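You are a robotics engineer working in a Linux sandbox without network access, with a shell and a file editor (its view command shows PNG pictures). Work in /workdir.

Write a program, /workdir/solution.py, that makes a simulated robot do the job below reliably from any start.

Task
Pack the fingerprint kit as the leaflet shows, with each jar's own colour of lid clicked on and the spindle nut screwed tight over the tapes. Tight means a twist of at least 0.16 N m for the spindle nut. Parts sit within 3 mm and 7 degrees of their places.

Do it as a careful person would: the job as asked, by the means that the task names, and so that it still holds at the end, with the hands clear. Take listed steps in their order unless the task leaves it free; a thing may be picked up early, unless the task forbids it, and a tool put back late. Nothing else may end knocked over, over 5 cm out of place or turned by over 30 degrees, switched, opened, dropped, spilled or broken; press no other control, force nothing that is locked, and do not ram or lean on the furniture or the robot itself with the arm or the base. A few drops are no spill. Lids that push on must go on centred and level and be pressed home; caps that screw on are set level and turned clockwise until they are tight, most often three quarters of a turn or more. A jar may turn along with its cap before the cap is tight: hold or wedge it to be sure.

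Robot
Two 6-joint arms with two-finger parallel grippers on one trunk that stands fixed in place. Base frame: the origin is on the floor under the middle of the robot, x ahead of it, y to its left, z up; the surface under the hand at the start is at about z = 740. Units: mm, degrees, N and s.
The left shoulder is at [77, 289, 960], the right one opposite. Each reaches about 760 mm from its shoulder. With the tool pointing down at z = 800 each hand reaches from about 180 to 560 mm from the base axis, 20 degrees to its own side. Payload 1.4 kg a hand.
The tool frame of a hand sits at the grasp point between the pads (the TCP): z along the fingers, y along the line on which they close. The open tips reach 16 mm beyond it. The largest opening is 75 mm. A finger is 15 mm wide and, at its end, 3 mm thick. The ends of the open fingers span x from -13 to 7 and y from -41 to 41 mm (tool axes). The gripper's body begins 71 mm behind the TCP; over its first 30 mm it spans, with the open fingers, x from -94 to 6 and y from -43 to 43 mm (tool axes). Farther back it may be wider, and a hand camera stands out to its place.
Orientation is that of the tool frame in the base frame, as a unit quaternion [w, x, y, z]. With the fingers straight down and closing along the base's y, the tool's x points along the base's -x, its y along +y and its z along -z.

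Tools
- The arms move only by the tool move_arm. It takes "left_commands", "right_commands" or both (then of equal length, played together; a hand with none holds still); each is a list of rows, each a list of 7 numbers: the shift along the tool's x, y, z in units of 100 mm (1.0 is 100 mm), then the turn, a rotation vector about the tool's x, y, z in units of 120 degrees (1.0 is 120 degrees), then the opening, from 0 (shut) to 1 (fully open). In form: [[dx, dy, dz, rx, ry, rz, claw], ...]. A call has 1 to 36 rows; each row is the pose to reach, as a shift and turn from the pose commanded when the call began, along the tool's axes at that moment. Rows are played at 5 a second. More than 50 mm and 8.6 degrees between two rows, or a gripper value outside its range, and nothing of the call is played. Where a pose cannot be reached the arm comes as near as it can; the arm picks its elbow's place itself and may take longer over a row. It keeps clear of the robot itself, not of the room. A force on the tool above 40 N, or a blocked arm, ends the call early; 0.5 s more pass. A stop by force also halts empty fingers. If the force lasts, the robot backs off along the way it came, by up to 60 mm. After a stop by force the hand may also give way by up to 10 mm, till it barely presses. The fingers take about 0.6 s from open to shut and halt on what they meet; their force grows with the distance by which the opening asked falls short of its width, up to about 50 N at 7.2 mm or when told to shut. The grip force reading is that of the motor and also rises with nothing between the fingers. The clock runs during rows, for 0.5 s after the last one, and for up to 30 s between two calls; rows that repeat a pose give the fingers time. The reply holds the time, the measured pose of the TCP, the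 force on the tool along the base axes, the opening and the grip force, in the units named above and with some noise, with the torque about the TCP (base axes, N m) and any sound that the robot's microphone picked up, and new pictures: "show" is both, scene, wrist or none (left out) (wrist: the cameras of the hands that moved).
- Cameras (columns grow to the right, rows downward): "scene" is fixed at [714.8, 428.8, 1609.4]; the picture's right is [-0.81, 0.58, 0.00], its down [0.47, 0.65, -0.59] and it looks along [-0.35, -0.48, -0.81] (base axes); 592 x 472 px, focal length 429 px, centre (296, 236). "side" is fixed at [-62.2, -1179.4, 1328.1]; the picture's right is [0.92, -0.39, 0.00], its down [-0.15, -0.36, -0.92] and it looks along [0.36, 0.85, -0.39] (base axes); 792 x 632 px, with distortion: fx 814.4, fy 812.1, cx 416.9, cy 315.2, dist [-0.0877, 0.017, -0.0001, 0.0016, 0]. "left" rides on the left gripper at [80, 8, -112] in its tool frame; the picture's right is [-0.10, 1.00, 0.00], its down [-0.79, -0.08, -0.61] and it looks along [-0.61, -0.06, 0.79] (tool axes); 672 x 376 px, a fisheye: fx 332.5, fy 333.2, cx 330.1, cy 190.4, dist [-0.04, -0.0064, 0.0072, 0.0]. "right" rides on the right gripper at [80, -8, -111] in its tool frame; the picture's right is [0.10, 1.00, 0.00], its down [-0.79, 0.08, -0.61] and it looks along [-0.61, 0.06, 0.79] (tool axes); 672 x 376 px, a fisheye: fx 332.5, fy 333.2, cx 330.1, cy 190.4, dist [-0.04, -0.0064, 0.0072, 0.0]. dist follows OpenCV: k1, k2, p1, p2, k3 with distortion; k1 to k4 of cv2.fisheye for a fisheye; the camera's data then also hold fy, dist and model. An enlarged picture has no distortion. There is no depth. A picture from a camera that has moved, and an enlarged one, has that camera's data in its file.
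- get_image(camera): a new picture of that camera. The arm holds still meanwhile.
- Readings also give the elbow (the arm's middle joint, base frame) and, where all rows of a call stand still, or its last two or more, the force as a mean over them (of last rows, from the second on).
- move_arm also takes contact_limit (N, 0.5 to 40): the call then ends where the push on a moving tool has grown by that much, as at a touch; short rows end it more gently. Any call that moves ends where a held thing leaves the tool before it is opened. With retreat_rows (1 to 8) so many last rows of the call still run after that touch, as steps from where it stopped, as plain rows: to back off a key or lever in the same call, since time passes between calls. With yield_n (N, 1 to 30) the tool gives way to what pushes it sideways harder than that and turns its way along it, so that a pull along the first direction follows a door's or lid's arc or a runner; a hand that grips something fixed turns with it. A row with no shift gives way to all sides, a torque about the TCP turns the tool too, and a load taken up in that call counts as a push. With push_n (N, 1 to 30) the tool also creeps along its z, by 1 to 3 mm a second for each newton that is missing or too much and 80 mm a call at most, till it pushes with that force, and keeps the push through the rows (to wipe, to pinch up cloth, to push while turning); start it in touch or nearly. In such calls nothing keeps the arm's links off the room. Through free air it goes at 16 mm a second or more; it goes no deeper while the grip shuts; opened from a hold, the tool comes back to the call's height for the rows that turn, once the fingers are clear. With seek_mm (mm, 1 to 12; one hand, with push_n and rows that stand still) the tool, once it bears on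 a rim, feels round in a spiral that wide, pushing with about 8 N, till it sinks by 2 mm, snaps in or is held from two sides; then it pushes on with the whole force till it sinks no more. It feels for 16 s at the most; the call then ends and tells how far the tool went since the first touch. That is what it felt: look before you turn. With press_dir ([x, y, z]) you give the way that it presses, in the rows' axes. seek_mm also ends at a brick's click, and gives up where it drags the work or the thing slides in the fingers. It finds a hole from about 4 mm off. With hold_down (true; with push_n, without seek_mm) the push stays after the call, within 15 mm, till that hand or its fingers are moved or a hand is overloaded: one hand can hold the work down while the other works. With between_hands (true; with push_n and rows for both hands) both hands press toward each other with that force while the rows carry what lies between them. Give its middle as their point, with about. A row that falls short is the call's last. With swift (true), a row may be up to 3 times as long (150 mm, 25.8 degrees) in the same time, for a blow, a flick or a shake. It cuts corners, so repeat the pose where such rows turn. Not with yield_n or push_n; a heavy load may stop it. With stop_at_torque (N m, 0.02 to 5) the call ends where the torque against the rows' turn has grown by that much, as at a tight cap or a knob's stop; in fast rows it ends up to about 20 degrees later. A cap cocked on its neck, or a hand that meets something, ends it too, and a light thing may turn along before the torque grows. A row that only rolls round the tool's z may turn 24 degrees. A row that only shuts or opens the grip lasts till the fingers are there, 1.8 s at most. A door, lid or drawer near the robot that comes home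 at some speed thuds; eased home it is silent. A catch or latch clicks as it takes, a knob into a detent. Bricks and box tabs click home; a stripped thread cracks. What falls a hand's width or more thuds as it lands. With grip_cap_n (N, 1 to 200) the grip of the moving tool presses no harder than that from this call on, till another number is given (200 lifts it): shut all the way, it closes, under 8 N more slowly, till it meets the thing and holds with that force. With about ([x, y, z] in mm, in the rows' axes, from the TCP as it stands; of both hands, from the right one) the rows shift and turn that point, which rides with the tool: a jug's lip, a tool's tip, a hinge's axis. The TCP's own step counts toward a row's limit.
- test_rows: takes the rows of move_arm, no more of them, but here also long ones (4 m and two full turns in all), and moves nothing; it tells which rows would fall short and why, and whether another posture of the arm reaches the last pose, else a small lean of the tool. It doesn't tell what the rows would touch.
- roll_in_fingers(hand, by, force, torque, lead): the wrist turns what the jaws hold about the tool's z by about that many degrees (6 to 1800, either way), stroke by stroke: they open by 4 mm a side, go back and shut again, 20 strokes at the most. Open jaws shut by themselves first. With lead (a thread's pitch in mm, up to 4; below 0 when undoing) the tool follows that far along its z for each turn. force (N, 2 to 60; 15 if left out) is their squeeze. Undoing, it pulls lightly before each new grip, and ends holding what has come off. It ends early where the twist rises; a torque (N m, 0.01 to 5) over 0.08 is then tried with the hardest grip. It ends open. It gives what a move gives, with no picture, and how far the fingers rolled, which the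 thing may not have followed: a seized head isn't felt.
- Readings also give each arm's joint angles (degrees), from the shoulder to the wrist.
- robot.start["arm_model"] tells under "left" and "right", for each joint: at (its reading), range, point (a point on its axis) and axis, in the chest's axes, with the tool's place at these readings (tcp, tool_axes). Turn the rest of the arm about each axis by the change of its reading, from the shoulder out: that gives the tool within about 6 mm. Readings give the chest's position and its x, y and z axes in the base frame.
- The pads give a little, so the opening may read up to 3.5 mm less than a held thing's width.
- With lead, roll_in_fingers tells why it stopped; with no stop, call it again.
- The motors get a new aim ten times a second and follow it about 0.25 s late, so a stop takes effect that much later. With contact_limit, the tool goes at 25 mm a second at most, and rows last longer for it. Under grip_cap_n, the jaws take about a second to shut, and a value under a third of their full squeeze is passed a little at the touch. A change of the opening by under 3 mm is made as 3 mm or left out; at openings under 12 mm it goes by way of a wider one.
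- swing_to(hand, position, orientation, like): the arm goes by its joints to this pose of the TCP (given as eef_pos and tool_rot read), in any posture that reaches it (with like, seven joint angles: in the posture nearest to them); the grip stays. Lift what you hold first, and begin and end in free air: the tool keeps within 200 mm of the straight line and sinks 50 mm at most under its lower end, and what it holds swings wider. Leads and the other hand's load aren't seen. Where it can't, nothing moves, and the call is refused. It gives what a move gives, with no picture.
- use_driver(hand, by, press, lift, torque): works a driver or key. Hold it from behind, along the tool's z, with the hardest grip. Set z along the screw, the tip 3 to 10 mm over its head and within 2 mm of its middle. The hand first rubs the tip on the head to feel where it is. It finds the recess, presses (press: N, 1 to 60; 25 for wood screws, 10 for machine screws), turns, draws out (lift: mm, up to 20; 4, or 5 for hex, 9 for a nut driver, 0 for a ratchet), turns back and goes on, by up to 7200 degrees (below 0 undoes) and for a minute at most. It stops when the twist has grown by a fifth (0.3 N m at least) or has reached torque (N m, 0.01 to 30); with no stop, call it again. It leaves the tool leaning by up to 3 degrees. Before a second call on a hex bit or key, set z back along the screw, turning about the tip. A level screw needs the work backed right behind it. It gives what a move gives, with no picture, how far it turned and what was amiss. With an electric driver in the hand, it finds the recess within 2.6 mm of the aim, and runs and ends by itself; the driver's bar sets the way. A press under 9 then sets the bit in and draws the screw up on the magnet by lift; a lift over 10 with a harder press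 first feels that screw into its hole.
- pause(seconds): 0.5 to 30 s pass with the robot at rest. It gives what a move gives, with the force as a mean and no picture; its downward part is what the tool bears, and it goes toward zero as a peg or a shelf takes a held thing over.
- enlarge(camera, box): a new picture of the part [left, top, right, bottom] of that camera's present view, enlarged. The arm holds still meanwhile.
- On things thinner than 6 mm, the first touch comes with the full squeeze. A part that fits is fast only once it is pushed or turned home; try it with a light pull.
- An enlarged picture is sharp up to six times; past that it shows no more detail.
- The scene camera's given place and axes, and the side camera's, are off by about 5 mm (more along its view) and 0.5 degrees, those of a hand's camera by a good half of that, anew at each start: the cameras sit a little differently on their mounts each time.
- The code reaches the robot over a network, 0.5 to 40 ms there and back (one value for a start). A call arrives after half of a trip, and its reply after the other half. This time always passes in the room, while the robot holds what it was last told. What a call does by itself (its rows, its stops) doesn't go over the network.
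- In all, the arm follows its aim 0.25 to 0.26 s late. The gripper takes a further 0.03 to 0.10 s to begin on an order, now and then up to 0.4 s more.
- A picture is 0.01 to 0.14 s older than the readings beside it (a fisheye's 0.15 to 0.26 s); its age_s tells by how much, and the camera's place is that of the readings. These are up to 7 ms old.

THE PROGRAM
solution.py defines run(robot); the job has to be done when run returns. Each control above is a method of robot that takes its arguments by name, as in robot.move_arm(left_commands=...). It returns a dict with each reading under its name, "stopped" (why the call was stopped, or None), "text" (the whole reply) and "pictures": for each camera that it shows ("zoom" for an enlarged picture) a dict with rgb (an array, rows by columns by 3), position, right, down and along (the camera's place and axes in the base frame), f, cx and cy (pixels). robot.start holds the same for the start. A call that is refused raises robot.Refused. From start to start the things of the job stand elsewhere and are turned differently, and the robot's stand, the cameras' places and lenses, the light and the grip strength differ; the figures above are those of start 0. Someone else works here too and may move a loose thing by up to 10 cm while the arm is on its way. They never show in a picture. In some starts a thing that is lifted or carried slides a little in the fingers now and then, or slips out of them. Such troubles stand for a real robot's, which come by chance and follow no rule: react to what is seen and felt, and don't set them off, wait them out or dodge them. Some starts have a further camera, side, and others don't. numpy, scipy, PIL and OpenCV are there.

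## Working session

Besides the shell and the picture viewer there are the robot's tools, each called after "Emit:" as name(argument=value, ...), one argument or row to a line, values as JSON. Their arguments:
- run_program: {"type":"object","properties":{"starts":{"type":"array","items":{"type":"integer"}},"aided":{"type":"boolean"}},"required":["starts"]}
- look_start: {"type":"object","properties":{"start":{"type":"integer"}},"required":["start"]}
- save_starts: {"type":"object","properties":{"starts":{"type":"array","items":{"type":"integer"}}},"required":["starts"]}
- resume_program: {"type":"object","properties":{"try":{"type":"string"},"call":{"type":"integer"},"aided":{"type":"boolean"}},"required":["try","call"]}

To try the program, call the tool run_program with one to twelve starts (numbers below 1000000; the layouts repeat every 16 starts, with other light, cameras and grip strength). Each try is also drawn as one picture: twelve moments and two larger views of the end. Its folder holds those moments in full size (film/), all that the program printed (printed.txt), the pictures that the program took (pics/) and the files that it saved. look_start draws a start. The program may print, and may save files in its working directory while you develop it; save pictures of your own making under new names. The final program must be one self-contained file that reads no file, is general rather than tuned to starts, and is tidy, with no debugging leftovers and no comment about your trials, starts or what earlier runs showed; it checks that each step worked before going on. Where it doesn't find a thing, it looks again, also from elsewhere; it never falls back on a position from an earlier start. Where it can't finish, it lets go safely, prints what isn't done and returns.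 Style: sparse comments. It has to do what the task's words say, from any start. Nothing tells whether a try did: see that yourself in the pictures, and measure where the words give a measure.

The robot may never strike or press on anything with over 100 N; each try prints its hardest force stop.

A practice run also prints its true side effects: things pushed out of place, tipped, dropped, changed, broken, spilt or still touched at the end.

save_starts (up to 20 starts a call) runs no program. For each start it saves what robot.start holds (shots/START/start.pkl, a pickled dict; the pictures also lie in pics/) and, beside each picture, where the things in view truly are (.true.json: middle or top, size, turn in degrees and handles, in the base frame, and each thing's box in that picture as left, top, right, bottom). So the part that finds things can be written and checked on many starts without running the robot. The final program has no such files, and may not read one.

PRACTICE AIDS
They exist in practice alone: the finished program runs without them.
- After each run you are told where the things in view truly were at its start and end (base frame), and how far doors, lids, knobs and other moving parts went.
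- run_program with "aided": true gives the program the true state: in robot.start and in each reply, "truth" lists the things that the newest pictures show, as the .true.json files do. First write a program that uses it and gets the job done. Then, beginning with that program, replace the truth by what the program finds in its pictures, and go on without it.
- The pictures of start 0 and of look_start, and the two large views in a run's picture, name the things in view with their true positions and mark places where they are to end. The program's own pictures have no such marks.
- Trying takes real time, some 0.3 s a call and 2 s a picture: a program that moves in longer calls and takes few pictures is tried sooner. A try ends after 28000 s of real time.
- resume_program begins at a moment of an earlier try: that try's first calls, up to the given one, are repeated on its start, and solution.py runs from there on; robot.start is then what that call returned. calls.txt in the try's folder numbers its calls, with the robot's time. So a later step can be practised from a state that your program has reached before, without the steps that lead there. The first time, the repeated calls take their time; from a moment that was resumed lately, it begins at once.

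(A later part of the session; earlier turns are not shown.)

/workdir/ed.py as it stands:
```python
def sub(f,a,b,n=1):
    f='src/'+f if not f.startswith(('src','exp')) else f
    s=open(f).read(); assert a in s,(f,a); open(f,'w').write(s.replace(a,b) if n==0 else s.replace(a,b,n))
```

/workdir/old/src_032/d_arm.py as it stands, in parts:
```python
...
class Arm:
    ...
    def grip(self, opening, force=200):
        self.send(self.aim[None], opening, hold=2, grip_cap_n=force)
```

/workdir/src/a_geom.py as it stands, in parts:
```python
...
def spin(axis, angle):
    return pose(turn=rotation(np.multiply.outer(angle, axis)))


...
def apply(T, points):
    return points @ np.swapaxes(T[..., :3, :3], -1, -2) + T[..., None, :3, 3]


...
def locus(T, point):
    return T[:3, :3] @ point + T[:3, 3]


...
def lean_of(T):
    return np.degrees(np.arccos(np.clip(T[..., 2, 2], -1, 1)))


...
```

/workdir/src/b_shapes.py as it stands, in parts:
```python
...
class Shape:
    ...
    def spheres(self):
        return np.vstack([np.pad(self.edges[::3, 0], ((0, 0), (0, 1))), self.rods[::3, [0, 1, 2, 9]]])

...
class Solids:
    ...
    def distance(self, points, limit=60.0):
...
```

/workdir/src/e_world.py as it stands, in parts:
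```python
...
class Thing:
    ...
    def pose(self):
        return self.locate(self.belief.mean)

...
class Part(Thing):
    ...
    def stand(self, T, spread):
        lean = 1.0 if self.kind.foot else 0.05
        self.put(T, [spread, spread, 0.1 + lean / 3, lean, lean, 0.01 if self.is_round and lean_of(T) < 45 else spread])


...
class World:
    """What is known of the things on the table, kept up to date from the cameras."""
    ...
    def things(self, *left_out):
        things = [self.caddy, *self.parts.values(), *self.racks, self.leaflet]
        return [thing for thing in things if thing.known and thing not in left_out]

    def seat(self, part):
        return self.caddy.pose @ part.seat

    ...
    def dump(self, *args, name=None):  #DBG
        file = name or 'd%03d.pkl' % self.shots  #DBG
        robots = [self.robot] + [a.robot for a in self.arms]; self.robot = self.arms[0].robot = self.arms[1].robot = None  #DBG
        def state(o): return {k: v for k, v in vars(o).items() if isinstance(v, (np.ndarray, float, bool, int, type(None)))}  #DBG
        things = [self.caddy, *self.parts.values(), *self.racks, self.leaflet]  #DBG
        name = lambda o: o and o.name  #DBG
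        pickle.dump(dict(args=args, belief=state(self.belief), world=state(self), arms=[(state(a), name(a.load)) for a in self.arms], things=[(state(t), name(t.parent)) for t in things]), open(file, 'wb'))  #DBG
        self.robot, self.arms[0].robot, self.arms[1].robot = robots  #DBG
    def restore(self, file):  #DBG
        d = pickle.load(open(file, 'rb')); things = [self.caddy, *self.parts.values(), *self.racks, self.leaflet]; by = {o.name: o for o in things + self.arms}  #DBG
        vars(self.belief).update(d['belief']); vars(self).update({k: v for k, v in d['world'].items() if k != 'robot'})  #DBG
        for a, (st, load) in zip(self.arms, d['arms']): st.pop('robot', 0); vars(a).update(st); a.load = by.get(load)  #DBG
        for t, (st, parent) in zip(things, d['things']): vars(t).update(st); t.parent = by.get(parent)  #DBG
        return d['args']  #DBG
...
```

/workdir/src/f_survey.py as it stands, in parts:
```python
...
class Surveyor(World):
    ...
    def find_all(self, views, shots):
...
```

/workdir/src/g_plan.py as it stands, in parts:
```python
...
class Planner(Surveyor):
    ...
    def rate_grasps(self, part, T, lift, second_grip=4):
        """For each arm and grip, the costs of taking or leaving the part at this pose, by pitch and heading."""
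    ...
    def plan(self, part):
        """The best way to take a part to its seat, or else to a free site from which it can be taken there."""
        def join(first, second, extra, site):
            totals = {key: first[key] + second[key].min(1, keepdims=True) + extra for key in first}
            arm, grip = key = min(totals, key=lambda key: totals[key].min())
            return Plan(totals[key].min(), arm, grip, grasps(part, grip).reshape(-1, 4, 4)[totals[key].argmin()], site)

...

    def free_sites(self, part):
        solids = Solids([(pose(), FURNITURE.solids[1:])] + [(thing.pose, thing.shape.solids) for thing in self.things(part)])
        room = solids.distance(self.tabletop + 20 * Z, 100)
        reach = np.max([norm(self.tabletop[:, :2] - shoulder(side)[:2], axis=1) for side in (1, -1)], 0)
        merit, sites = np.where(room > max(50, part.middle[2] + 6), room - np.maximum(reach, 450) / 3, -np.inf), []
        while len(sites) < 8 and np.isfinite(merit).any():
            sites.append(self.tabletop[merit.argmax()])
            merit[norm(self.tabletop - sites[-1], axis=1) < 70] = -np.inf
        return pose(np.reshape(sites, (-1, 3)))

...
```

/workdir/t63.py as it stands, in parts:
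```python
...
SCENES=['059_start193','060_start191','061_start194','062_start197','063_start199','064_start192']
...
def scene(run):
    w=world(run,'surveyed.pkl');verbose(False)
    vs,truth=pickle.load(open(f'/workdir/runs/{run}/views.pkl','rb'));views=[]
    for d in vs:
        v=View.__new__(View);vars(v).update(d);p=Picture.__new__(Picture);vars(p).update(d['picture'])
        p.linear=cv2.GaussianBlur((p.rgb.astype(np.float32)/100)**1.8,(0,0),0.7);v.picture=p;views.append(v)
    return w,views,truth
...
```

```bash
cd /workdir && cat src/h_job.py
```

```text
from g_plan import *
#MAIN


# ---------------------------------------------------------------- the job

CREEP = np.array([0.18, 0.07, 0.18, 0.05, 0.3, 0.05])
SLIDES = [(4 + abs(way) / 8, np.r_[way * Z, 0, 0, 0], [0.6, 0.2, 1.5, 0.2, 1, 0.2]) for way in (0, -4, -8, -12, -16, -20, 4, 8, 12)]
SWIVELS = [(4 + abs(angle) / 8, np.r_[0, 0, 0, angle * Y], [1.2, 0.2, 1.2, 0.3, 2 + abs(angle) / 15, 0.3])
           for size in (4, 9, 15, 22, 30, 40) for angle in (size, -size)]
SLIPS = SLIDES[:6] + [(6, 0, 10 * CREEP)] + [(cost + 3, *doubt) for cost, *doubt in SWIVELS]
KNOCKS = [(cost - 2, *doubt) for cost, *doubt in SLIDES] + [(4, 0, 10 * CREEP)] + SWIVELS
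GRIPPED = [1, 0.4, 0.7, 0.7, 0.7, 0.7]
STUCK = [(7, np.r_[height * Z, 0, 0, 0], [1.2, 1.2, 2, 2.5, 2.5, 1.5]) for height in (6, 11, 16, 22)]
LEANS = [(4, np.r_[0, 0, 0, turn], [1, 1, 0.3, 2, 2, 0]) for turn in 6 * circle(6)]
PECKS = np.vstack([np.zeros((2, 3)), 1.6 * circle(5)])
TIGHT = 0.24


def centred(T, part):
    """A part's pose in the tool's frame, once the fingers have squared it up between them."""
    up = unit(T[:3, 2] * [1, 0, 1])
    side = unit(T[:3, 1] - up * (up @ T[:3, 1]))
    if not part.is_round:
        side = max(Y, -Y, np.cross(up, Y), np.cross(Y, up), key=lambda way: way @ T[:3, 1])
    return pose(T[:3, 3] * [1, 0, 1], np.c_[np.cross(side, up), side, up])


class Packer(Planner):
    unsure = True  # whether the table has to be looked over before the next step
    way, setbacks = None, 0  # the plan for the part in hand, and how often it was tried

    def reach_for(self, part, plan):
        """Brings the open fingers around a part, looking twice on the way down."""
        arm = plan.arm
        target = lambda height: raised(part.pose @ plan.grasp, height)
        for other in self.arms:
            if other is not arm:
                self.park(other)
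        lift = hover_height(part, plan.grip)
        self.travel(arm, target(lift), min(OPEN, plan.grip.width + SPARE))
        turn, lean = 0 if part.is_round and not part.lies else 5, 1 if part.kind.foot else 0
        near = [(4, 0, [5, 5, 0, 0, 0, turn])] + LEANS * part.is_slim
        far = [] if part.done else [(6, 0, [10, 10, lean / 3, lean, lean, turn])]
        for height, tolerance, doubts in ((lift - 20, np.inf, near + far), (0, 1.5, near)):
            if not self.confirm(part, doubts, arm) and not part.done:
                part.deny('it is not where it was seen')
            arm.lower(target(height), PAD, tolerance)

    def grips(self, plan, force):
        plan.arm.squeeze(force)
        log('  gripped', plan.arm.width)  #DBG
        return -3.8 < plan.arm.width - plan.grip.width < 4

    def take(self, part, plan):
        arm, before, part.proven = plan.arm, (self.belief.mean.copy(), self.belief.cov.copy()), False
        try:
            self.reach_for(part, plan)
            log('  off', to_twist(inverse(part.pose @ plan.grasp) @ arm.pose))  #DBG
            if not self.grips(plan, part.kind.squeeze):
                part.deny('the fingers did not close on it')
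        except Failure:
            self.belief.mean, self.belief.cov = before  # the looks may have fitted the wrong edges
            raise
        part.origin = part.pose
        part.put(arm.pose @ centred(inverse(arm.pose) @ part.pose, part), GRIPPED, arm)
        arm.load = part
        arm.rise(30)
        self.check_load(arm)
        log('  in hand', to_twist(plan.grasp @ part.local(self.belief.mean)), arm.width)  #DBG

    def check_load(self, arm, knocked=False):
        """Measures how the part sits in the fingers."""
        part = arm.load
        if arm.width < 6:
            raise Failure('it has slipped out of the fingers')
        self.belief.loosen(part.block, CREEP)
        doubts = [(2, -self.belief.mean[part.block], GRIPPED), *(KNOCKS if knocked else SLIPS)]
        return self.examine(part, doubts, arm, thorough=knocked)

    def holds_well(self, plan):
        part = plan.arm.load
        slid = -(plan.grasp @ part.local(self.belief.mean))[2, 3]
        return slid < 0.6 * (2 * part.middle[2] - plan.grip.tips)

    def holding(self, arm, T):
        """The tool pose that puts the held part at this pose."""
        return T @ inverse(arm.load.local(self.belief.mean))

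    def foot(self, arm):
        return arm.load.local(self.belief.mean)[:3, 3]

    def offset(self, part):
        return (inverse(self.seat(part)) @ part.pose)[:3, 3]

    def clears(self, arm, poses):
        """Whether the hand's body and camera keep off everything at these poses."""
        gaps, far = self.gaps(arm, poses, hand_spheres(arm.side, arm.width), Solids(self.obstacles(arm, arm.load)))
        return ((gaps > 1) | (far < 110)).all(-1)

    def best_turn(self, arm, T, entry):
        """How the held part is best turned to go in at this pose; None if the hand can't take it there."""
        turns, obstacles = spin(Z, np.arange(0, 360, 6.0 if arm.load.is_round else 180)), self.obstacles(arm, arm.load)
        poses = self.holding(arm, T @ turns)
        for spare in (1, 4, 8):
            costs = self.rate(arm, raised(poses, spare), arm.width + SPARE, entry + 25, obstacles)
            costs[~self.clears(arm, poses)] = np.inf
            if np.isfinite(costs.min()):
                return turns[costs.argmin()]
        return None

    def bring(self, arm, seat, entry):
        """Carries the held part to over a seat; returns the tool's pose by the part's height over that seat."""
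        turn = self.best_turn(arm, seat(), entry)
        if turn is None:
            raise Failure('its place is out of reach')
        target = lambda height: self.holding(arm, raised(seat() @ turn, height))
        log('  bring', heading_of(target(0)), arm.solve(target(0)))  #DBG
        self.travel(arm, target(entry + 26 + 12 * (arm.load.kind.shape is TAPE)))
        return target

    def release(self, plan, rest, parent=None):
        """Lets go of the held part where it comes to rest, turned as it is."""
        arm, part = plan.arm, plan.arm.load
        rest = rest @ spin(Z, yaw_of(inverse(rest) @ part.pose))
        arm.open(arm.width + SPARE)
        arm.load = None
        part.put(rest, SEATED, parent)
        arm.rise(hover_height(part, plan.grip))

    def set_down(self, plan):
        arm, part = plan.arm, plan.arm.load
        entry = DEPTH if plan.site[2, 3] > TABLE + 3 else 0
        target = self.bring(arm, lambda: plan.site, entry)
        for height in (entry + 10, -1):
            self.check_load(arm)
            arm.slide(target(height), self.foot(arm), step=6)
        self.release(plan, pose([*part.pose[:2, 3], plan.site[2, 3]], plan.site[:3, :3]))
        part.stand(part.pose, 1.5)
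        if not self.confirm(part, [(4, 0, [4, 4, 0, 0, 0, 0])], arm):
            part.deny('it did not stay where it was put')

    def check_decks(self, fits):
        if any(fit.amiss for fit in fits) and not any(fit.size >= 20 and fit.share > 0.58 for fit in fits):
            raise Failure('the caddy is not where it was seen')

    def align(self, arm, knocked):
        """Looks at the held part over the caddy, with the fixed cameras too where the hand's own leaves doubt."""
        part = arm.load
        fits, decks = self.check_load(arm, knocked)
        if not fits[0].good: log('  NOT SEEN in hand')  #DBG
        spread = np.diag(self.belief.predict(lambda x: inverse(self.caddy.locate(x)) @ part.locate(x))[1])
        log('  align', self.offset(part), lean_of(part.pose), '+-', np.sqrt(spread), 'force', arm.force, 'cams', len(fits))  #DBG
        if len(self.truth): log('  truth', [(t['name'], t['centre'], t['tilt']) for t in self.truth if 'caddy' in t['name'] or norm(np.array(t['centre'])[:2] - part.pose[:2, 3]) < 15], 'believed', locus(part.pose, part.shape.spheres[:, 2].max() / 2 * Z), self.caddy.pose[:3, 3])  #DBG
        if len(fits) == 1 and (spread[:2].sum() > 0.25 or not decks[0].good):
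            decks += self.examine(part, [])[1]
            log('  watched', self.offset(part), lean_of(part.pose))  #DBG
        self.check_decks(decks)

    def sinks(self, arm):
        """Lets the held part creep into its seat, short of the bottom, where it would swivel; returns whether it went in."""
        part, entry = arm.load, arm.load.kind.entry
        floor, rows = entry - 4 if part.kind in (LIDS, NUTS) else 4.5, 7
        for force, ceiling in ((4, entry - 2), (4, entry - 4), (4, entry - 4), (7, 10)):
            before = self.offset(part)[2]
            arm.creep(rows, force)
            log('  crept', rows, before, self.offset(part), 'force', arm.force[2])  #DBG
            if part.kind is NUTS and self.offset(part)[2] > floor:
                arm.creep(4, 8, seek_mm=4)
                log('  sought', self.offset(part))  #DBG
            *aside, height = self.offset(part)
            if height > ceiling or norm(aside) > (4 if height > entry - 8 else 8) or arm.width < 6:
                return False
            if height < floor:
                break
            rows = int((height - floor + 1) / np.clip((before - height) / rows, 1.4, 3.2)) + 1
        return True

    def enter(self, arm, target):
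        """Lowers the held part into its seat, trying all around where it lands on the rim."""
        entry = arm.load.kind.entry
        for peck, aside in enumerate(pose(self.setbacks * PECKS)):
            for height, tolerance, knocked in ((entry + 13, np.inf, peck > 0), (entry + 3, 1.2, False)):
                self.align(arm, knocked)
                if not self.clears(arm, target(0)):
                    raise Failure('it has swivelled too far in the fingers')
                arm.lower(aside @ target(height), self.foot(arm), tolerance)
            inside = self.sinks(arm)
            arm.sync()
            if inside or 'snap' in arm.heard:
                return
            log('  RIM')  #DBG
            arm.slide(target(entry + 24))
        raise Failure('it does not go in')

    def press(self, arm):
        rest = arm.aim
        for force in (14, 22, 29, 35):
            if 'snap' not in arm.heard:
                arm.bear(-force * Z, point=self.foot(arm), rows=3, hold=2)
                log('  press', force, self.offset(arm.load), lean_of(arm.load.pose), arm.force, arm.torque)  #DBG
        arm.send(np.linspace(arm.aim, rest, 4)[1:], hold=2)
        if 'snap' not in arm.heard:
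            raise Failure('it did not click')

    def start_thread(self, arm, target):
        seat = self.seat(arm.load)
        poses = seat @ spin(-Z, np.arange(0, 91, 5.0)) @ inverse(seat) @ target(self.offset(arm.load)[2] - 1)
        usable = np.isfinite(self.rate(arm, poses, arm.width + SPARE, 30, self.obstacles(arm, arm.load))).cumprod().sum()
        log('  first stroke', 5 * usable - 5)  #DBG
        if usable > 1:
            arm.twist(poses[:usable], TIGHT)

    def insert(self, plan):
        arm, part = plan.arm, plan.arm.load
        target, arm.heard = self.bring(arm, lambda: self.seat(part), part.kind.entry), ''
        try:
            self.enter(arm, target)
            if part.kind is LIDS:
                self.press(arm)
            elif part.kind is NUTS:
                self.start_thread(arm, target)
        except (Failure, self.robot.Refused):
            if not (part.kind is LIDS and 'snap' in arm.heard):
                raise
        self.release(plan, raised(self.seat(part), self.offset(part)[2] * (part.kind is NUTS)), self.caddy)
        part.done = True
        if part.kind is NUTS:
            self.belief.loosen(part.block, [0, 0, 1.5, 0, 0, 0])
        if part.kind is not LIDS:
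            self.inspect(part, arm)

    def inspect(self, part, arm=None):
        """Makes sure that a packed part sits in its place."""
        part.done = False
        if not self.confirm(part, STUCK * bool(arm) + LEANS * part.is_slim, arm):
            part.deny('it did not stay in its place')
        T = inverse(self.seat(part)) @ part.pose
        *aside, height = locus(T, part.middle) - part.middle
        log('  seated', part.name, np.r_[aside, height], lean_of(T), 'caddy', self.caddy.pose[:3, 3])  #DBG
        if norm(aside) > 2.7 or height > (12 if part.kind is NUTS else 3.5) or lean_of(T) > 6:
            raise Failure('it does not sit right')
        part.done, part.proven = True, part.proven or bool(arm)

    def tighten(self, nut):
        """Turns the nut clockwise, stroke by stroke, till it is down and its torque stops the hand twice."""
        plan, sweep = self.plan_strokes(nut)
        arm, stops, low = plan.arm, 0, False
        self.reach_for(nut, plan)
        if norm(self.offset(nut)[:2]) > 4 or lean_of(nut.pose) > 8:
            nut.done = False
            raise Failure('it has come off its thread')
        grasp = spin(Z, yaw_of(inverse(self.seat(nut)) @ nut.pose)) @ plan.grasp
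        tool = lambda angles: raised(self.seat(nut), self.offset(nut)[2] - 0.5) @ spin(-Z, angles) @ grasp
        for _ in range(int(3000 / sweep) + 4):
            low = low or self.offset(nut)[2] < 1
            if not self.grips(plan, 50 if low else 20):
                raise Failure('the fingers did not close on it')
            stopped = arm.twist(tool(np.linspace(0, sweep, int(sweep / (2.5 if low else 7)) + 2)[1:]), TIGHT)
            log('  stroke', self.offset(nut), 'head', heading_of(arm.pose), 'T', arm.torque, 'w', arm.width, arm.heard)  #DBG
            stops = stops + 1 if stopped else 0
            arm.open(plan.grip.width + SPARE)
            if stops >= (2 if low else 4):
                break
            turned = sweep / 2 + wrap(heading_of(tool(sweep / 2)) - heading_of(arm.pose))
            arm.follow(arm.solve(tool(np.linspace(turned, 0, 12)[1:])), hold=1)
            self.belief.loosen(nut.block, [0, 0, 0.4, 0, 0, 0])
            self.check_decks(self.examine(nut, [] if low else [(4, 0, [2, 2, 3, 3, 3, 0])], arm)[1])
        arm.rise(hover_height(nut, plan.grip))
        if not (low and stops >= 2):
            raise Failure('it does not screw down tight')
        return True

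    @property
    def carrier(self):
        return next((arm for arm in self.arms if arm.load), None)

    def withdraw(self, arm):
        arm.sync()
        if arm.load:
            arm.squeeze(arm.load.kind.squeeze)
            if arm.width < 6:
                arm.load.lose()
                arm.load = None
        if arm.pose[2, 3] < 925:
            if not arm.load:
                arm.open(max(arm.opening, arm.width + SPARE))
            arm.rise(60)

    def take_stock(self):
        for arm in self.arms:
            self.withdraw(arm)
        if self.carrier:
            self.check_caddy(self.fixed_shots() + [(self.carrier, self.snap(self.carrier))])
        else:
            self.survey()
        self.unsure = False

    def attempt(self, step, part, tries):
        """Repeats a step till it says that it is done, and takes stock after each failure."""
        for arm in self.arms:
            arm.snags.clear()
        for _ in range(tries):
            try:
                if self.unsure:
                    self.take_stock()
                self.venture = None
                if step(part):
                    return True
            except (Failure, ValueError, self.robot.Refused) as failure:
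                log('FAILURE', part.name, failure, __import__('traceback').format_exc() if isinstance(failure, ValueError) else '')  #DBG
                self.dump()  #DBG
                print(f'{part.name}: {failure}')
                self.unsure = True
                if self.venture:
                    self.venture[0].snags.append(self.venture[1])
        return False

    def put_back(self, part):
        """Sets the held part down where it came from or elsewhere; failing that, with the hand as it took it."""
        arm = self.carrier
        if arm:
            self.setbacks += 1
            sites = [T for T in (part.origin, *self.free_sites(part)) if self.best_turn(arm, T, DEPTH) is not None]
            if sites and self.setbacks < 7:
                self.set_down(self.way._replace(site=sites[max(self.setbacks - 3, 0) % len(sites)]))
            else:
                self.travel(arm, raised(part.origin @ self.way.grasp, 40))
                self.let_go(part)
        return True

    def let_go(self, part):
        """Lowers the held part gently onto whatever is below it."""
        arm, self.unsure = self.carrier, True
        if arm:
            for _ in range(4):
                arm.creep(30, 3)
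            arm.open(arm.width + SPARE)
            part.lose()
            arm.load = None
        return True

    def pack(self, part):
        """Moves a part to its seat or to a site on the way; after two failures, or if it hangs by its edge, it is put back."""
        if not part.known:
            raise Failure('it is not to be seen')
        if not (part.done or self.carrier):
            self.way, self.setbacks = self.plan(part), 0
            self.take(part, self.way)
        if self.carrier and self.setbacks < 2 and self.holds_well(self.way):
            self.setbacks += 1
            (self.insert if self.way.site is None else self.set_down)(self.way)
        self.put_back(part)
        return part.done and (part.kind is not NUTS or self.tighten(part))

    def recheck(self, part):
        for arm in self.arms:
            self.park(arm)
        self.inspect(part)
        return True

    def work(self):
        """Packs all parts in order, then checks those that stand loose once more; returns what is left undone."""
        undone, parts = [], list(self.parts.values())
        for part in parts + [part for part in parts if part.shape not in (JAR, LID, TAPE, NUT)]:
            log('=====', part.name, time.process_time()); self.dump() if self.caddy.known else 0  #DBG
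            if part.name in undone or part.done and self.attempt(self.recheck, part, 1):
                continue
            if part.support in undone or not self.attempt(self.pack, part, 12):
                undone.append(part.name)
                if self.carrier and not self.attempt(self.put_back, part, 4) and not self.attempt(self.let_go, part, 3):
                    break
        return [part.name for part in parts if part.name in undone or not part.done]


def run(robot):
    packer = Packer(robot)
    undone = packer.work()
    for arm in packer.arms:
        try:
            packer.withdraw(arm)
            if not arm.load:
                packer.park(arm)
        except (Failure, ValueError, robot.Refused) as failure:
            print(f'{arm.name} hand: {failure}')
    print('Not done: ' + ', '.join(undone) if undone else 'The kit is packed.')
```

```bash
cd /workdir && cat t63.py t66.py t67.py exp_drop.py exp_res.py offl.py; diff -r old/src_058 src | grep -v pycache | head -150
```

```text
from offl import *
import os
SCENES=['059_start193','060_start191','061_start194','062_start197','063_start199','064_start192']
NAMES={'white cards':'card pack','black cards':'card pack','ink box':'ink box','torch':'ultraviolet torch','loupe':'brass loupe','outer brush':'powder brush'}
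def scene(run):
    w=world(run,'surveyed.pkl');verbose(False)
    vs,truth=pickle.load(open(f'/workdir/runs/{run}/views.pkl','rb'));views=[]
    for d in vs:
        v=View.__new__(View);vars(v).update(d);p=Picture.__new__(Picture);vars(p).update(d['picture'])
        p.linear=cv2.GaussianBlur((p.rgb.astype(np.float32)/100)**1.8,(0,0),0.7);v.picture=p;views.append(v)
    return w,views,truth
def mark(views,part,T,name='v/m.png',count=8):
    ims=[]
    c=locus(T,part.middle)
    for v in sorted(views,key=lambda v:-v.colours(c[None])[1][0]*(1+v.picture.focal[0]/norm(v.eye-c)))[:count]:
        rows=part.shape.outline(apply(inverse(T),v.eye[None])[0]);px=v.picture.project(apply(v.to_camera@T,rows[:,0]));m=px.mean(0);h=max(np.ptp(px,axis=0))*0.8;s=100/h
        im=cv2.warpAffine((255*(v.picture.rgb[:,:,::-1]/255)**0.7).astype(np.uint8),np.array([[s,0,100-s*m[0]],[0,s,100-s*m[1]]]),(200,200),flags=cv2.INTER_CUBIC)
        for u in (px-m)*s+100: cv2.circle(im,(int(u[0]),int(u[1])),0,(0,255,0),-1)
        u=(v.picture.project(apply(v.to_camera@T,2*part.middle[None]))[0]-m)*s+100;cv2.circle(im,(int(u[0]),int(u[1])),3,(0,0,255),-1)
        ims.append(im)
    return np.hstack(ims)
if __name__=='__main__':
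  for run in SCENES:
    w,views,truth=scene(run)
    for name,tn in NAMES.items():
        part=w.parts[name]
        if part.known: continue
        print(run,name,'last',part.last,[(t['centre'],t['tilt'],t['yaw']) for t in truth if t['name']==tn and norm(np.array(t['centre'][:2])-part.last[:2])<150])
        patch=Patch(part.patch.colour,(8,28),0,66,False) if not part.is_round else part.patch
        for rest in [pose(),*part.kind.rests]:
            t=time.time()
            r=patch.search(views,raised(rest,TABLE),range(0,180,15),*around(part.last,200),w.taken())
            print('    ',round(float(lean_of(rest))),round(rest[2,3]),[(round(float(s),2),locus(T,part.middle).round().tolist()) for s,T in r[:2]],round(time.time()-t,1))
from t63 import *
import multiprocessing as mp, io, contextlib
def one(run):
    out=io.StringIO();rows=[]
    with contextlib.redirect_stdout(out):
        w,views,truth=scene(run)
        World.save=lambda *a:0
        f_survey.log=lambda *a: plog('  ',*a) if a[0] in('fallen','lettering','gone') else 0
        print(run);t=time.time()
        lost=[p for p in w.parts.values() if not p.known]
        w.find_all(views,[])
        print('  time',time.time()-t)
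        for part in lost:
            tr=[(t['centre'],t['tilt'],t['yaw']) for t in truth if t['name']==NAMES[part.name] and norm(np.array(t['centre'][:2])-part.last[:2])<100]
            r=None
            if part.known:
                rows.append(mark(views,part,part.pose,count=4));t=time.time()
                try: pl=w.plan(part);r=(round(pl.cost),pl.arm.name[0],pl.grip.width,round(np.degrees(np.arctan2(-pl.grasp[2,0],-pl.grasp[2,2]))),None if pl.site is None else 'lying' if lean_of(pl.site)>45 else 'upright',round(time.time()-t))
                except Failure as e: r=e
            print('  ',part.name,part.known and locus(part.pose,part.middle).round(),tr,r)
    return out.getvalue(),rows
if __name__=='__main__':
    os.environ['OMP_NUM_THREADS']='1'
    with mp.Pool(2) as p: R=p.map(one,SCENES,1)
    rows=sum([r for _,r in R],[]);print(''.join(s for s,_ in R))
    if len(rows)%2: rows.append(0*rows[0])
    im=np.vstack([np.hstack(rows[i:i+2]) for i in range(0,len(rows),2)]);cv2.imwrite('v/m.png',cv2.resize(im,None,fx=0.6,fy=0.6,interpolation=cv2.INTER_AREA))
from t63 import *
for run,name,c,d,rest in [('063_start199','black cards',(566.5,-210),(-0.99,-0.14),0),('064_start192','black cards',(479.3,-445),(-0.95,0.32),0),('060_start191','ink box',(410.4,-301),(-1,-0.06),1),('062_start197','white cards',(314,-291),(0.39,0.92),0)]:
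    w,views,truth=scene(run);part=w.parts[name]
    spots = grid(range(220, 700, 30), range(-450, 451, 30), [TABLE])
    R=part.rests[rest];T=pose([*c,TABLE])@spin(Z,np.degrees(np.arctan2(d[1],d[0])-np.arctan2(R[1,2],R[0,2])))@R
    part.stand(T,2)
    print(run,name,'near:',[(t.name,round(float((Solids([(t.pose,t.shape.solids)]).distance(apply(T,part.shape.spheres[:,:3]))).min()))) for t in w.things(part) if (Solids([(t.pose,t.shape.solids)]).distance(apply(T,part.shape.spheres[:,:3]))).min()<50])
    def show(tag,costs):
        for (arm,grip),cst in costs.items():
            m=cst.min(1)
            if np.isfinite(m).any(): print('  ',tag,arm.name,grip.width,{round(p):round(v) for p,v in zip(STEEP,m) if np.isfinite(v) and abs(p)>=50 and p%2.5==0})
    show('src',w.rate_grasps(part,T,0));show('seat',w.rate_grasps(part,w.seat(part),47,6))
    for s in w.free_sites(part)[:3]: show('up %s'%s[:2,3],w.rate_grasps(part,s,0))
#MAIN


USED = []


def topple(packer, part, grip_no, tilt, rng):
    """Takes a part and lets it fall over somewhere."""
    costs = packer.rate_grasps(part, part.pose, 0, 0)
    grip = part.kind.grips[grip_no]
    arm = min(packer.arms, key=lambda arm: costs[arm, grip].min())
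    poses = grasps(part, grip) if grasps.__code__.co_argcount == 2 else grasps(grip)
    pitch = np.degrees(np.arcsin(-poses[..., 2, 0]))
    cost = costs[arm, grip] + np.where((pitch + tilt < 58) | (pitch - tilt > -28), 0, 30)
    plan = Plan(0, arm, grip, poses.reshape(-1, 4, 4)[cost.argmin()], None)
    packer.way, packer.setbacks = plan, 0
    packer.take(part, plan)
    local = part.local(packer.belief.mean)
    room = packer.taken(part).distance(packer.tabletop + 20 * Z, 100)
    spots = packer.tabletop[(room > 50) & (norm(packer.tabletop[:, :2] - part.pose[:2, 3], axis=1) < 420)]
    spots = np.array([p for p in spots if all(norm(p - q) > 120 for q in USED)])
    options = []
    for spot in spots[rng.permutation(len(spots))[:25]]:
        for heading in rng.uniform(-180, 180, 12):
            T = tool_pose(np.zeros(3), heading, pitch.ravel()[cost.argmin()] + tilt * rng.choice([-1, 1]))
            low = moved(T @ local, part.shape.spheres)
            T = pose(spot - locus(T @ local, part.middle) * [1, 1, 0] + (3 - (low[:, 2] - low[:, 3]).min()) * Z) @ T
            c = packer.rate(arm, T[None], arm.width + SPARE, 60, packer.obstacles(arm, part), 2.5)[0]
            options.append((c + rng.uniform(0, 6), T))
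    c, T = min(options, key=lambda o: o[0])
    log('TOPPLE', part.name, c, T[:3, 3])
    if not np.isfinite(c):
        packer.put_back(part); return
    USED.append(locus(T @ local, part.middle) * [1, 1, 0] + TABLE * Z)
    packer.travel(arm, raised(T, 40))
    arm.slide(T)
    arm.open(arm.width + 5); packer.robot.pause(seconds=1)
    arm.open(arm.width + 30)
    packer.robot.pause(seconds=1)
    arm.rise(80)
    part.lose(); arm.load = None
    part.fell = True


def run(robot):
    packer, _ = resume(robot, Packer, '057_start*/d*.pkl')
    rng = np.random.default_rng(int(robot.start['clock']))
    packer.unsure = False
    order = rng.permutation(3)
    jobs = [(name, *[(1, 72), (0, 35), (1, 72)][k]) for name, k in zip(('white cards', 'black cards', 'ink box'), order)] + [('torch', 0, 50), ('loupe', 0, 60), ('outer brush', 0, 50)]
    for name, grip_no, tilt in jobs:
        log('=====', name, 0)
        try:
            topple(packer, packer.parts[name], grip_no, tilt, rng)
        except Exception as e:
            log('FAILURE', name, __import__('traceback').format_exc())
            for arm in packer.arms: packer.withdraw(arm)
            if packer.carrier: packer.let_go(packer.parts[name])
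            for arm in packer.arms: packer.withdraw(arm)
    for arm in packer.arms: packer.park(arm)
    packer.dump(name='dropped.pkl')
    def keep(views, shots):
        packer.dump(name='surveyed.pkl')
        truth = {}
        for c in packer.cameras:
            packer.snap(c)
            truth.update({(t['name'], tuple(t['centre'])): t for t in packer.truth})
        for v in views: v.picture.linear = v.picture.drawn = None
        pickle.dump(([(vars(v) | {'picture': vars(v.picture)}) for v in views], list(truth.values())), open('views.pkl', 'wb'))
        raise Failure('kept')
    packer.find_all = keep
    try: packer.survey()
    except Exception as e: print(e)
#MAIN


def resume(robot, cls, pattern):
    import glob
    start = dict(robot.start); start['pictures'] = {}
    for name in ('scene', 'side', 'left', 'right'):
        try: start['pictures'][name] = robot.get_image(camera=name)['pictures'][name]
        except robot.Refused: pass
    class R:
        def __getattr__(s, k): return getattr(robot, k)
    r = R(); r.start = start
    w = cls(r)
    here = np.r_[start['left_eef_pos'], start['right_eef_pos']]
    best = None
    for f in glob.glob('/workdir/runs/' + pattern):
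        d = pickle.load(open(f, 'rb'))
        e = norm(np.concatenate([forward(s, a[0]['q'])[:3, 3] for s, a in zip((1, -1), d['arms'])]) - here) + abs(max(float(a[0].get('clock', 0)) for a in d['arms']) - start['clock'])
        if best is None or e < best[0]: best = e, f
    log('===== resume', best)
    return w, w.restore(best[1])
import sys; sys.path.insert(0,'/workdir/src')
from h_job import *
import a_geom, e_world, d_arm, f_survey, g_plan, h_job, json, glob
from PIL import Image
def plog(*a): print(*['%.2f' % v if isinstance(v, (float, np.floating)) else v for v in a])
def verbose(on=True):
    for m in (a_geom, e_world, d_arm, f_survey, g_plan, h_job): m.log = plog if on else (lambda *a: 0)
class R:
    class Refused(Exception): pass
    def __init__(s, n): s.start = pickle.load(open(f'/workdir/shots/{n}/start.pkl', 'rb'))
def load_pic(f):
    d = json.load(open(f[:-4] + '.json')); d['rgb'] = np.array(Image.open(f).convert('RGB')); return Picture(d)
def pics(run): return sorted(glob.glob(f'/workdir/runs/{run}/pics/*.png'))
def world(run, dump, cls=None):
    r = R(0); side = any('side' in f for f in pics(run))
    if not side: r.start['pictures'].pop('side')
    w = (cls or Packer)(r); w.args = w.restore(f'/workdir/runs/{run}/{dump}')
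    World.save = lambda s, source, picture: cv2.imwrite('/workdir/v/o.png', picture.drawn) if hasattr(picture, 'drawn') else 0
    verbose(); return w
diff -r old/src_058/c2_detect.py src/c2_detect.py
27a28,31
>     name = 'view'  #DBG
>     def camera(self, x, picture):
>         return inverse(self.to_camera)
> 
50a55,62
> 
>     def lettering(self, T):
>         """How plainly a line of print shows near the top of a card pack at this pose."""
>         eye = locus(inverse(T), self.eye)
>         points = apply(T, grid([8 * np.sign(eye[0])], range(-18, 19, 3), (41, 49, 57)))
>         shades = np.log(sample(self.picture.linear, self.picture.project(apply(self.to_camera, points))).sum(1) + 0.03)
>         ridge = np.median(shades.reshape(-1, 3) @ [-0.5, 1, -0.5])
>         return min(abs(ridge), 0.2) * self.colours(points)[1].min() * abs(unit(eye)[0])
diff -r old/src_058/e_world.py src/e_world.py
8c8,9
< Kind = namedtuple('Kind', 'shape patch foot entry squeeze grips')  # foot: its height at the start; entry: the way into its seat
---
> # foot: its height at the start; entry: the way into its seat; rests: its middle's height and its turn once fallen over
> Kind = namedtuple('Kind', 'shape patch foot entry squeeze grips rests', defaults=[()])
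13c14
< CARDS = Kind(CARD, ((8, 28), 14, 66, False), 8, DEPTH, 18, [Grip(56, 44, 0), Grip(16, 42, 90)])
---
> CARDS = Kind(CARD, ((8, 28), 14, 66, False), 8, DEPTH, 18, [Grip(56, 44, 0), Grip(16, 42, 90)], [(8, 90 * Y), (28, 90 * X)])
17,20c18,21
< TORCHES = Kind(TORCH, ((12.5, 12.5), 0, 84), 0, DEPTH, 35, [Grip(28.8, 64, None)])
< LOUPES = Kind(LOUPE, ((19, 19), 0, 40), 0, DEPTH, 30, [Grip(35, 29, None)])
< BRUSHES = Kind(BRUSH, ((6, 6), 20, 82), 6, DEPTH, 22, [Grip(24, 112, None)])
< WANDS = Kind(WAND, ((8, 8), 82, 102), 6, DEPTH, 35, [Grip(15.8, 80, None)])
---
> TORCHES = Kind(TORCH, ((12.5, 12.5), 0, 84), 0, DEPTH, 35, [Grip(28.8, 64, None)], [(13.4, 88 * Y)])
> LOUPES = Kind(LOUPE, ((19, 19), 0, 40), 0, DEPTH, 30, [Grip(35, 29, None)], [(19, 90 * Y)])
> BRUSHES = Kind(BRUSH, ((6, 6), 20, 82), 6, DEPTH, 22, [Grip(24, 112, None)], [(9.2, 87.3 * Y)])
> WANDS = Kind(WAND, ((8, 8), 82, 102), 6, DEPTH, 35, [Grip(15.8, 80, None)], [(7.2, 88.7 * Y)])
75a77
>         self.rests = [pose(height * Z, rotation(turn)) @ pose(-self.middle) for height, turn in kind.rests]
78a81,84
>     @property
>     def lies(self):
>         return lean_of(self.pose) > 45
> 
89c95
<         self.put(T, [spread, spread, 0.1 + lean / 3, lean, lean, 0.01 if self.is_round else spread])
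---
>         self.put(T, [spread, spread, 0.1 + lean / 3, lean, lean, 0.01 if self.is_round and lean_of(T) < 45 else spread])
diff -r old/src_058/f_survey.py src/f_survey.py
119a120,122
>         for part in gone:
>             if part.rests and part.last is not None:
>                 self.find_fallen(views, part)
129a133,172
> 
>     def find_fallen(self, views, part):
>         """A part that isn't where it was may have fallen over. Colour gives likely places, and edges tell how it lies."""
>         upright, taken = part.pose if part.known else None, self.taken(part)
>         options = [(0.65, None) if upright is None else (self.trace(views, part, upright)[0] + 0.08, None)]
>         for rest in [pose(), *part.rests]:
>             for level in (TABLE, TABLE + 20, DECK):
>                 for _, T in part.patch.search(views, raised(rest, level), range(0, 180, 15), *around(part.last, 250), taken)[:2]:
>                     centre = locus(T, part.patch.centre)
>                     turned = pose(centre) @ spin(Z, np.arange(0, 360, 30)) @ pose(-centre) @ T
>                     colours = part.patch.match(views, turned)
>                     if level == TABLE or taken.distance(np.array([*centre[:2], level - 2])) < 0:
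>                         options += [self.trace(views, part, T) for T in turned[colours > max(0.22, 0.7 * colours.max())]]
>         score, T = max(options, key=lambda option: option[0])
>         log('fallen', part.name, options[0][0], score, *([] if T is None else [locus(T, part.middle), T[2, :3], T[:2, 2]]))  #DBG
>         self.options = options  #DBG
>         if T is not None and not part.is_round:
>             flipped = T @ pose(2 * part.middle) @ spin(X, 180)
>             log('lettering', [sum(view.lettering(T) for view in views) for T in (T, flipped)])  #DBG
>             T = max(T, flipped, key=lambda T: sum(view.lettering(T) for view in views))
>         part.base = None
>         if T is not None or upright is not None:
>             part.stand(upright if T is None else T, 3)
> 
>     def trace(self, views, part, T):
>         """Shifts and turns a pose on the level to fit the nearest views; returns how well it then fits, and the pose."""
>         middle, shares = locus(T, part.middle), []
>         nearest = sorted(views, key=lambda view: view.colours(middle[None])[1][0] * view.picture.focal[0] / norm(view.eye - middle))
>         self.quiet = True  #DBG
>         for view, spread in zip(nearest[-3:] + nearest[-7:], [7] * 3 + [2] * 7):
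>             part.stand(T, spread)
>             fit, _ = self.fit(view, view.picture, part, [])
>             shares += [fit.score / max(fit.length, 1) + 0.4] * (spread == 2 and fit.size >= 20)
>             if fit.share > 0.5:
>                 seen = inverse(view.to_camera) @ fit.pose
>                 T = spin(Z, yaw_of(seen @ inverse(T))) @ T
>                 T = pose((locus(seen, part.middle) - locus(T, part.middle)) * [1, 1, 0]) @ T
>         self.quiet = False  #DBG
>         denials = sum(norm(T[:3, 3] - spot) < 12 for spot in part.denied)
>         return np.mean(shares or 0) + part.patch.match(views, T[None])[0] / 2 - 0.1 * denials, T
diff -r old/src_058/g_plan.py src/g_plan.py
7a8
> STEEP = np.r_[PITCHES, 62.5:71:2.5, 80:101:10, -100:-79:10]
12c13
< def grasps(grip):
---
> def grasps(part, grip):
15c16
<     turns = tool_pose(np.zeros(3), headings, PITCHES[:, None]) @ pose(-PAD)
---
>     turns = tool_pose(np.zeros(3), headings, (STEEP if part.lies else PITCHES)[:, None]) @ pose(-PAD)
80c81,82
<                 palm = moved(grasps(grip), HAND)
---
>                 poses = grasps(part, grip)
>                 palm = moved(poses, HAND)
82c84
<                 in_view = arm.picture.holds(arm.picture.project(apply(inverse(grasps(grip) @ arm.eye), -10 * Z[None])[..., 0, :]))
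---
>                 in_view = arm.picture.holds(arm.picture.project(apply(inverse(poses @ arm.eye), -10 * Z[None])[..., 0, :]))
84c86
<                 cost = self.rate(arm, T @ grasps(grip), grip.width + SPARE, height, self.obstacles(arm, part), margin=2.5)
---
>                 cost = self.rate(arm, T @ poses, grip.width + SPARE, height, self.obstacles(arm, part), margin=2.5)
90c92
<         def join(first, second, extra=0, site=None):
---
>         def join(first, second, extra, site):
93c95
<             return Plan(totals[key].min(), arm, grip, grasps(grip).reshape(-1, 4, 4)[totals[key].argmin()], site)
---
>             return Plan(totals[key].min(), arm, grip, grasps(part, grip).reshape(-1, 4, 4)[totals[key].argmin()], site)
96,97c98,99
<         seat = self.rate_grasps(part, self.seat(part), part.kind.entry + 25, 20 if part.kind is NUTS else 6)
<         best = join(source, seat)
---
>         goals = [(self.rate_grasps(part, self.seat(part), part.kind.entry + 25, 20 if part.kind is NUTS else 6), 0, None)]
>         best = join(source, *goals[0])
99,102c101,105
<         if best.cost > 20 and not part.is_slim:
<             for site in self.free_sites(part):
<                 relay = self.rate_grasps(part, site, 0)
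<                 best = min(best, join(source, relay, join(relay, seat).cost + 8, site), key=lambda plan: plan.cost)
---
>         for sites in self.stages(part):
>             if best.cost > 20:
>                 relays = [(self.rate_grasps(part, site, 0), site) for site in sites]
>                 goals += [(relay, min(join(relay, *goal).cost for goal in goals) + 8, site) for relay, site in relays]
>                 best = min((join(source, *goal) for goal in goals), key=lambda plan: plan.cost)
107a111,119
>     def stages(self, part):
>         """Where a part may be set down on its way: upright and, before that, lying as it does but turned."""
>         sites = self.free_sites(part)
>         if not part.is_slim:
>             yield sites
>         if part.lies:
>             rest = max(part.rests, key=lambda T: abs(T[2, :3] @ part.pose[2, :3]))
>             yield (sites[:4, None] @ spin(Z, np.arange(0, 360, 30)) @ rest).reshape(-1, 4, 4)
```

```bash
cd /workdir && cat ed.py && cat > t68.py <<'EOF'
from t63 import *
import multiprocessing as mp, io, contextlib
def one(run):
    out=io.StringIO()
    with contextlib.redirect_stdout(out):
        w,views,truth=scene(run)
        World.save=lambda *a:0
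        lost=[p for p in w.parts.values() if not p.known]
        f='/workdir/runs/%s/found.pkl'%run
        if os.path.exists(f): w.restore(f)
        else: w.find_all(views,[]); w.dump(name=f)
        print(run)
        for part in lost:
            if not part.known: print('  ',part.name,'unknown');continue
            t=time.time();chain=[];T0=part.pose
            for hop in range(4):
                try: pl=w.plan(part)
                except Failure as e: chain.append(str(e));break
                chain.append((round(pl.cost),pl.arm.name[0],pl.grip.width,round(np.degrees(np.arctan2(-pl.grasp[2,0],-pl.grasp[2,2]))),None if pl.site is None else ('lying' if lean_of(pl.site)>45 else 'upright',locus(pl.site,part.middle)[:2].round().tolist())))
                if pl.site is None: break
                part.stand(pl.site,2)
            part.stand(T0,2)
            print('  ',part.name,locus(part.pose,part.middle).round(),part.pose[:3,2].round(1),chain,round(time.time()-t))
    return out.getvalue()
if __name__=='__main__':
    with mp.Pool(2) as p: print(''.join(p.map(one,SCENES,1)))
EOF
python3 - <<'EOF'
from ed import sub
sub('g_plan.py','''        sites = self.free_sites(part)
        if not part.is_slim:
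            yield sites
        if part.lies:
            rest = max(part.rests, key=lambda T: abs(T[2, :3] @ part.pose[2, :3]))
            yield (sites[:4, None] @ spin(Z, np.arange(0, 360, 30)) @ rest).reshape(-1, 4, 4)
''','''        if not part.is_slim:
            yield self.free_sites(part)
        if part.lies:
            near = self.free_sites(part, [np.sign(part.pose[1, 3])])[:3, None] @ spin(Z, np.arange(0, 360, 30))
            if not part.is_slim:
                yield near[:, :1 if part.is_round else 6].reshape(-1, 4, 4)
            yield near.reshape(-1, 4, 4) @ max(part.rests, key=lambda T: abs(T[2, :3] @ part.pose[2, :3]))
''')
sub('g_plan.py','''    def free_sites(self, part):''','''    def free_sites(self, part, sides=(1, -1)):''')
sub('g_plan.py','''axis=1) for side in (1, -1)], 0)''','''axis=1) for side in sides], 0)''')
EOF
OMP_NUM_THREADS=1 OPENBLAS_NUM_THREADS=1 timeout 570 python3 t68.py
```

```text
def sub(f,a,b,n=1):
    f='src/'+f if not f.startswith(('src','exp')) else f
    s=open(f).read(); assert a in s,(f,a); open(f,'w').write(s.replace(a,b) if n==0 else s.replace(a,b,n))
059_start193
   black cards [ 631. -291.  781.] [0. 0. 1.] [(20, 'r', 16, 30, None)] 0
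   ink box [ 629. -197.  781.] [0. 0. 1.] [(21, 'r', 16, 31, None)] 1
   torch [ 367. -225.  753.] [-0.9 -0.4  0. ] [(31, 'r', 28.8, -100, ('lying', [280.0, -360.0])), (17, 'r', 28.8, 60, None)] 27
   loupe [ 410. -321.  759.] [-1.   0.2  0. ] [(26, 'r', 35, -100, ('lying', [430.0, -330.0])), (13, 'r', 35, 60, None)] 28
   outer brush [603. 211. 749.] [-1.   0.2  0. ] [(34, 'l', 24, -80, ('lying', [280.0, 390.0])), (18, 'l', 24, 56, None)] 14
060_start191
   white cards [ 405. -264.  748.] [-1. -0.  0.] ['no grip reaches it'] 5
   black cards [ 261. -436.  748.] [ 0.6 -0.8 -0. ] [(25, 'r', 56, 59, None)] 5
   ink box [ 410. -301.  768.] [-1.  -0.1  0. ] ['no grip reaches it'] 5
   torch [ 342. -424.  753.] [-0.6  0.8  0. ] [(87, 'r', 28.8, -100, ('lying', [220.0, 30.0])), (49, 'l', 28.8, 80, ('lying', [280.0, 390.0])), (16, 'l', 28.8, 58, None)] 45
   loupe [ 506. -293.  762.] [0. 0. 1.] [(3, 'r', 35, -5, None)] 2
   outer brush [546. 450. 749.] [-0.9 -0.4  0. ] [(32, 'l', 24, -80, ('lying', [280.0, 210.0])), (17, 'l', 24, 56, None)] 16
061_start194
   white cards [ 376. -435.  748.] [ 0.9 -0.4  0. ] ['no grip reaches it'] 6
   black cards [ 404. -381.  748.] [ 1.  -0.3  0. ] ['no grip reaches it'] 6
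   ink box [ 352. -350.  748.] [ 0.7 -0.7 -0. ] ['no grip reaches it'] 6
   torch unknown
   loupe [ 365. -408.  762.] [0. 0. 1.] [(5, 'r', 35, -10, None)] 2
   outer brush [433. 307. 749.] [0.2 1.  0. ] [(17, 'l', 24, 59, None)] 1
062_start197
   white cards [ 314. -291.  748.] [0.4 0.9 0. ] [(57, 'r', 56, -100, ('lying', [280.0, 30.0])), (30, 'l', 56, 68, None)] 13
   black cards [ 348. -179.  768.] [ 1.   0.2 -0. ] [(43, 'r', 16, 63, None)] 7
   ink box [ 345. -418.  768.] [1.  0.1 0. ] [(46, 'r', 16, 60, ('upright', [280.0, 30.0])), (21, 'l', 16, 30, None)] 7
   torch [332. 127. 753.] [-1.   0.2  0. ] [(20, 'r', 28.8, 70, None)] 1
   loupe [ 625. -269.  759.] [-0.9  0.5  0. ] [(31, 'r', 35, -80, ('lying', [280.0, 30.0])), (11, 'l', 35, 56, None)] 24
   outer brush [310. 339. 749.] [-0.1  1.   0. ] [(18, 'l', 24, 56, None)] 1
063_start199
   white cards [ 331. -447.  748.] [-0.3 -1.   0. ] [(33, 'r', 56, 59, ('upright', [310.0, 240.0])), (6, 'l', 56, 10, None)] 7
   black cards [ 567. -210.  748.] [-1.  -0.1  0. ] ['no grip reaches it'] 7
   ink box [ 255. -173.  768.] [0.7 0.7 0. ] [(48, 'l', 16, 80, ('lying', [250.0, 180.0])), (24, 'l', 16, 50, None)] 13
   torch [ 257. -416.  753.] [1.  0.2 0. ] [(33, 'r', 28.8, 68, None)] 25
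   loupe [ 563. -415.  759.] [-1.   0.3  0. ] [(37, 'r', 35, -80, ('lying', [640.0, -420.0])), (17, 'r', 35, 59, None)] 25
   outer brush [514. -84. 749.] [-0.8  0.6  0. ] [(44, 'r', 24, -90, ('lying', [250.0, 180.0])), (20, 'l', 24, 80, None)] 19
064_start192
   white cards [ 418. -183.  768.] [-0.9 -0.3  0. ] [(50, 'r', 16, -80, ('lying', [250.0, 150.0])), (28, 'l', 16, 68, None)] 14
   black cards [ 479. -445.  748.] [-0.9  0.3  0. ] [(74, 'r', 56, -90, ('lying', [520.0, -180.0])), (47, 'r', 56, 65, ('upright', [520.0, -180.0])), (5, 'r', 56, 10, None)] 14
   torch [ 216. -240.  753.] [ 1. -0.  0.] [(17, 'r', 28.8, 53, None)] 2
   loupe [ 513. -286.  759.] [-0.7  0.7  0. ] [(28, 'r', 35, -90, ('lying', [520.0, -270.0])), (15, 'r', 35, 55, None)] 26
   outer brush [222. 355. 749.] [ 0.5 -0.9  0. ] [(18, 'l', 24, 56, None)] 2
```

```bash
cd /workdir && cat > t69.py <<'EOF'
from t63 import *
for run,name in [('063_start199','black cards'),('060_start191','ink box'),('060_start191','white cards')]:
    w,views,truth=scene(run);w.restore('/workdir/runs/%s/found.pkl'%run);part=w.parts[name];T=part.pose
    print(run,name,'near:',[(t.name,round(float((Solids([(t.pose,t.shape.solids)]).distance(apply(T,part.shape.spheres[:,:3]))).min()))) for t in w.things(part) if (Solids([(t.pose,t.shape.solids)]).distance(apply(T,part.shape.spheres[:,:3]))).min()<50])
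    def show(tag,costs):
        for (arm,grip),cst in costs.items():
            m=cst.min(1)
            if np.isfinite(m).any(): print('  ',tag,arm.name,grip.width,{round(p):round(v) for p,v in zip(STEEP,m) if np.isfinite(v) and abs(p)>=50 and p%2.5==0})
    show('src',w.rate_grasps(part,T,0));show('seat',w.rate_grasps(part,w.seat(part),47,6))
    print(w.free_sites(part,[-1])[:,:2,3].tolist())
EOF
python3 t69.py
```

```text
063_start199 black cards near: []
   src right 56 {-80: 12}
   seat left 56 {50: 9, 52: 10, 55: 10, 58: 11, 60: 11, 62: 12, 65: 13, 68: 13, 70: 17}
   seat left 16 {50: 15, 52: 15, 55: 16, 58: 17, 60: 22, 62: 29, 65: 37}
   seat right 56 {50: 24}
   seat right 16 {50: 14, 52: 15, 55: 15, 58: 16, 60: 21, 62: 28, 65: 36}
[[250.0, 180.0], [550.0, 30.0], [310.0, 240.0], [340.0, 150.0], [250.0, 300.0], [670.0, -450.0], [640.0, -360.0], [310.0, 360.0]]
060_start191 ink box near: [('white cards', 3), ('loupe', 46), ('card rack', 47)]
   src right 16 {-100: 6, -90: 6, -80: 7}
   seat left 56 {50: 21}
   seat right 56 {50: 10, 52: 11, 55: 11, 58: 12, 60: 13, 62: 14, 65: 18, 68: 46}
   seat right 16 {}
[[220.0, -60.0], [220.0, 30.0], [220.0, 120.0], [250.0, 210.0], [280.0, -330.0], [550.0, -360.0], [310.0, 270.0], [580.0, 90.0]]
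060_start191 white cards near: [('caddy', 3), ('ink box', 3)]
   seat left 56 {50: 22}
   seat left 16 {}
   seat right 56 {50: 10, 52: 11, 55: 14, 58: 16, 60: 17, 62: 18, 65: 18, 68: 20, 70: 24}
   seat right 16 {}
[[220.0, -60.0], [220.0, 30.0], [220.0, 120.0], [250.0, 210.0], [280.0, -330.0], [550.0, -360.0], [310.0, 270.0], [580.0, 90.0]]
```

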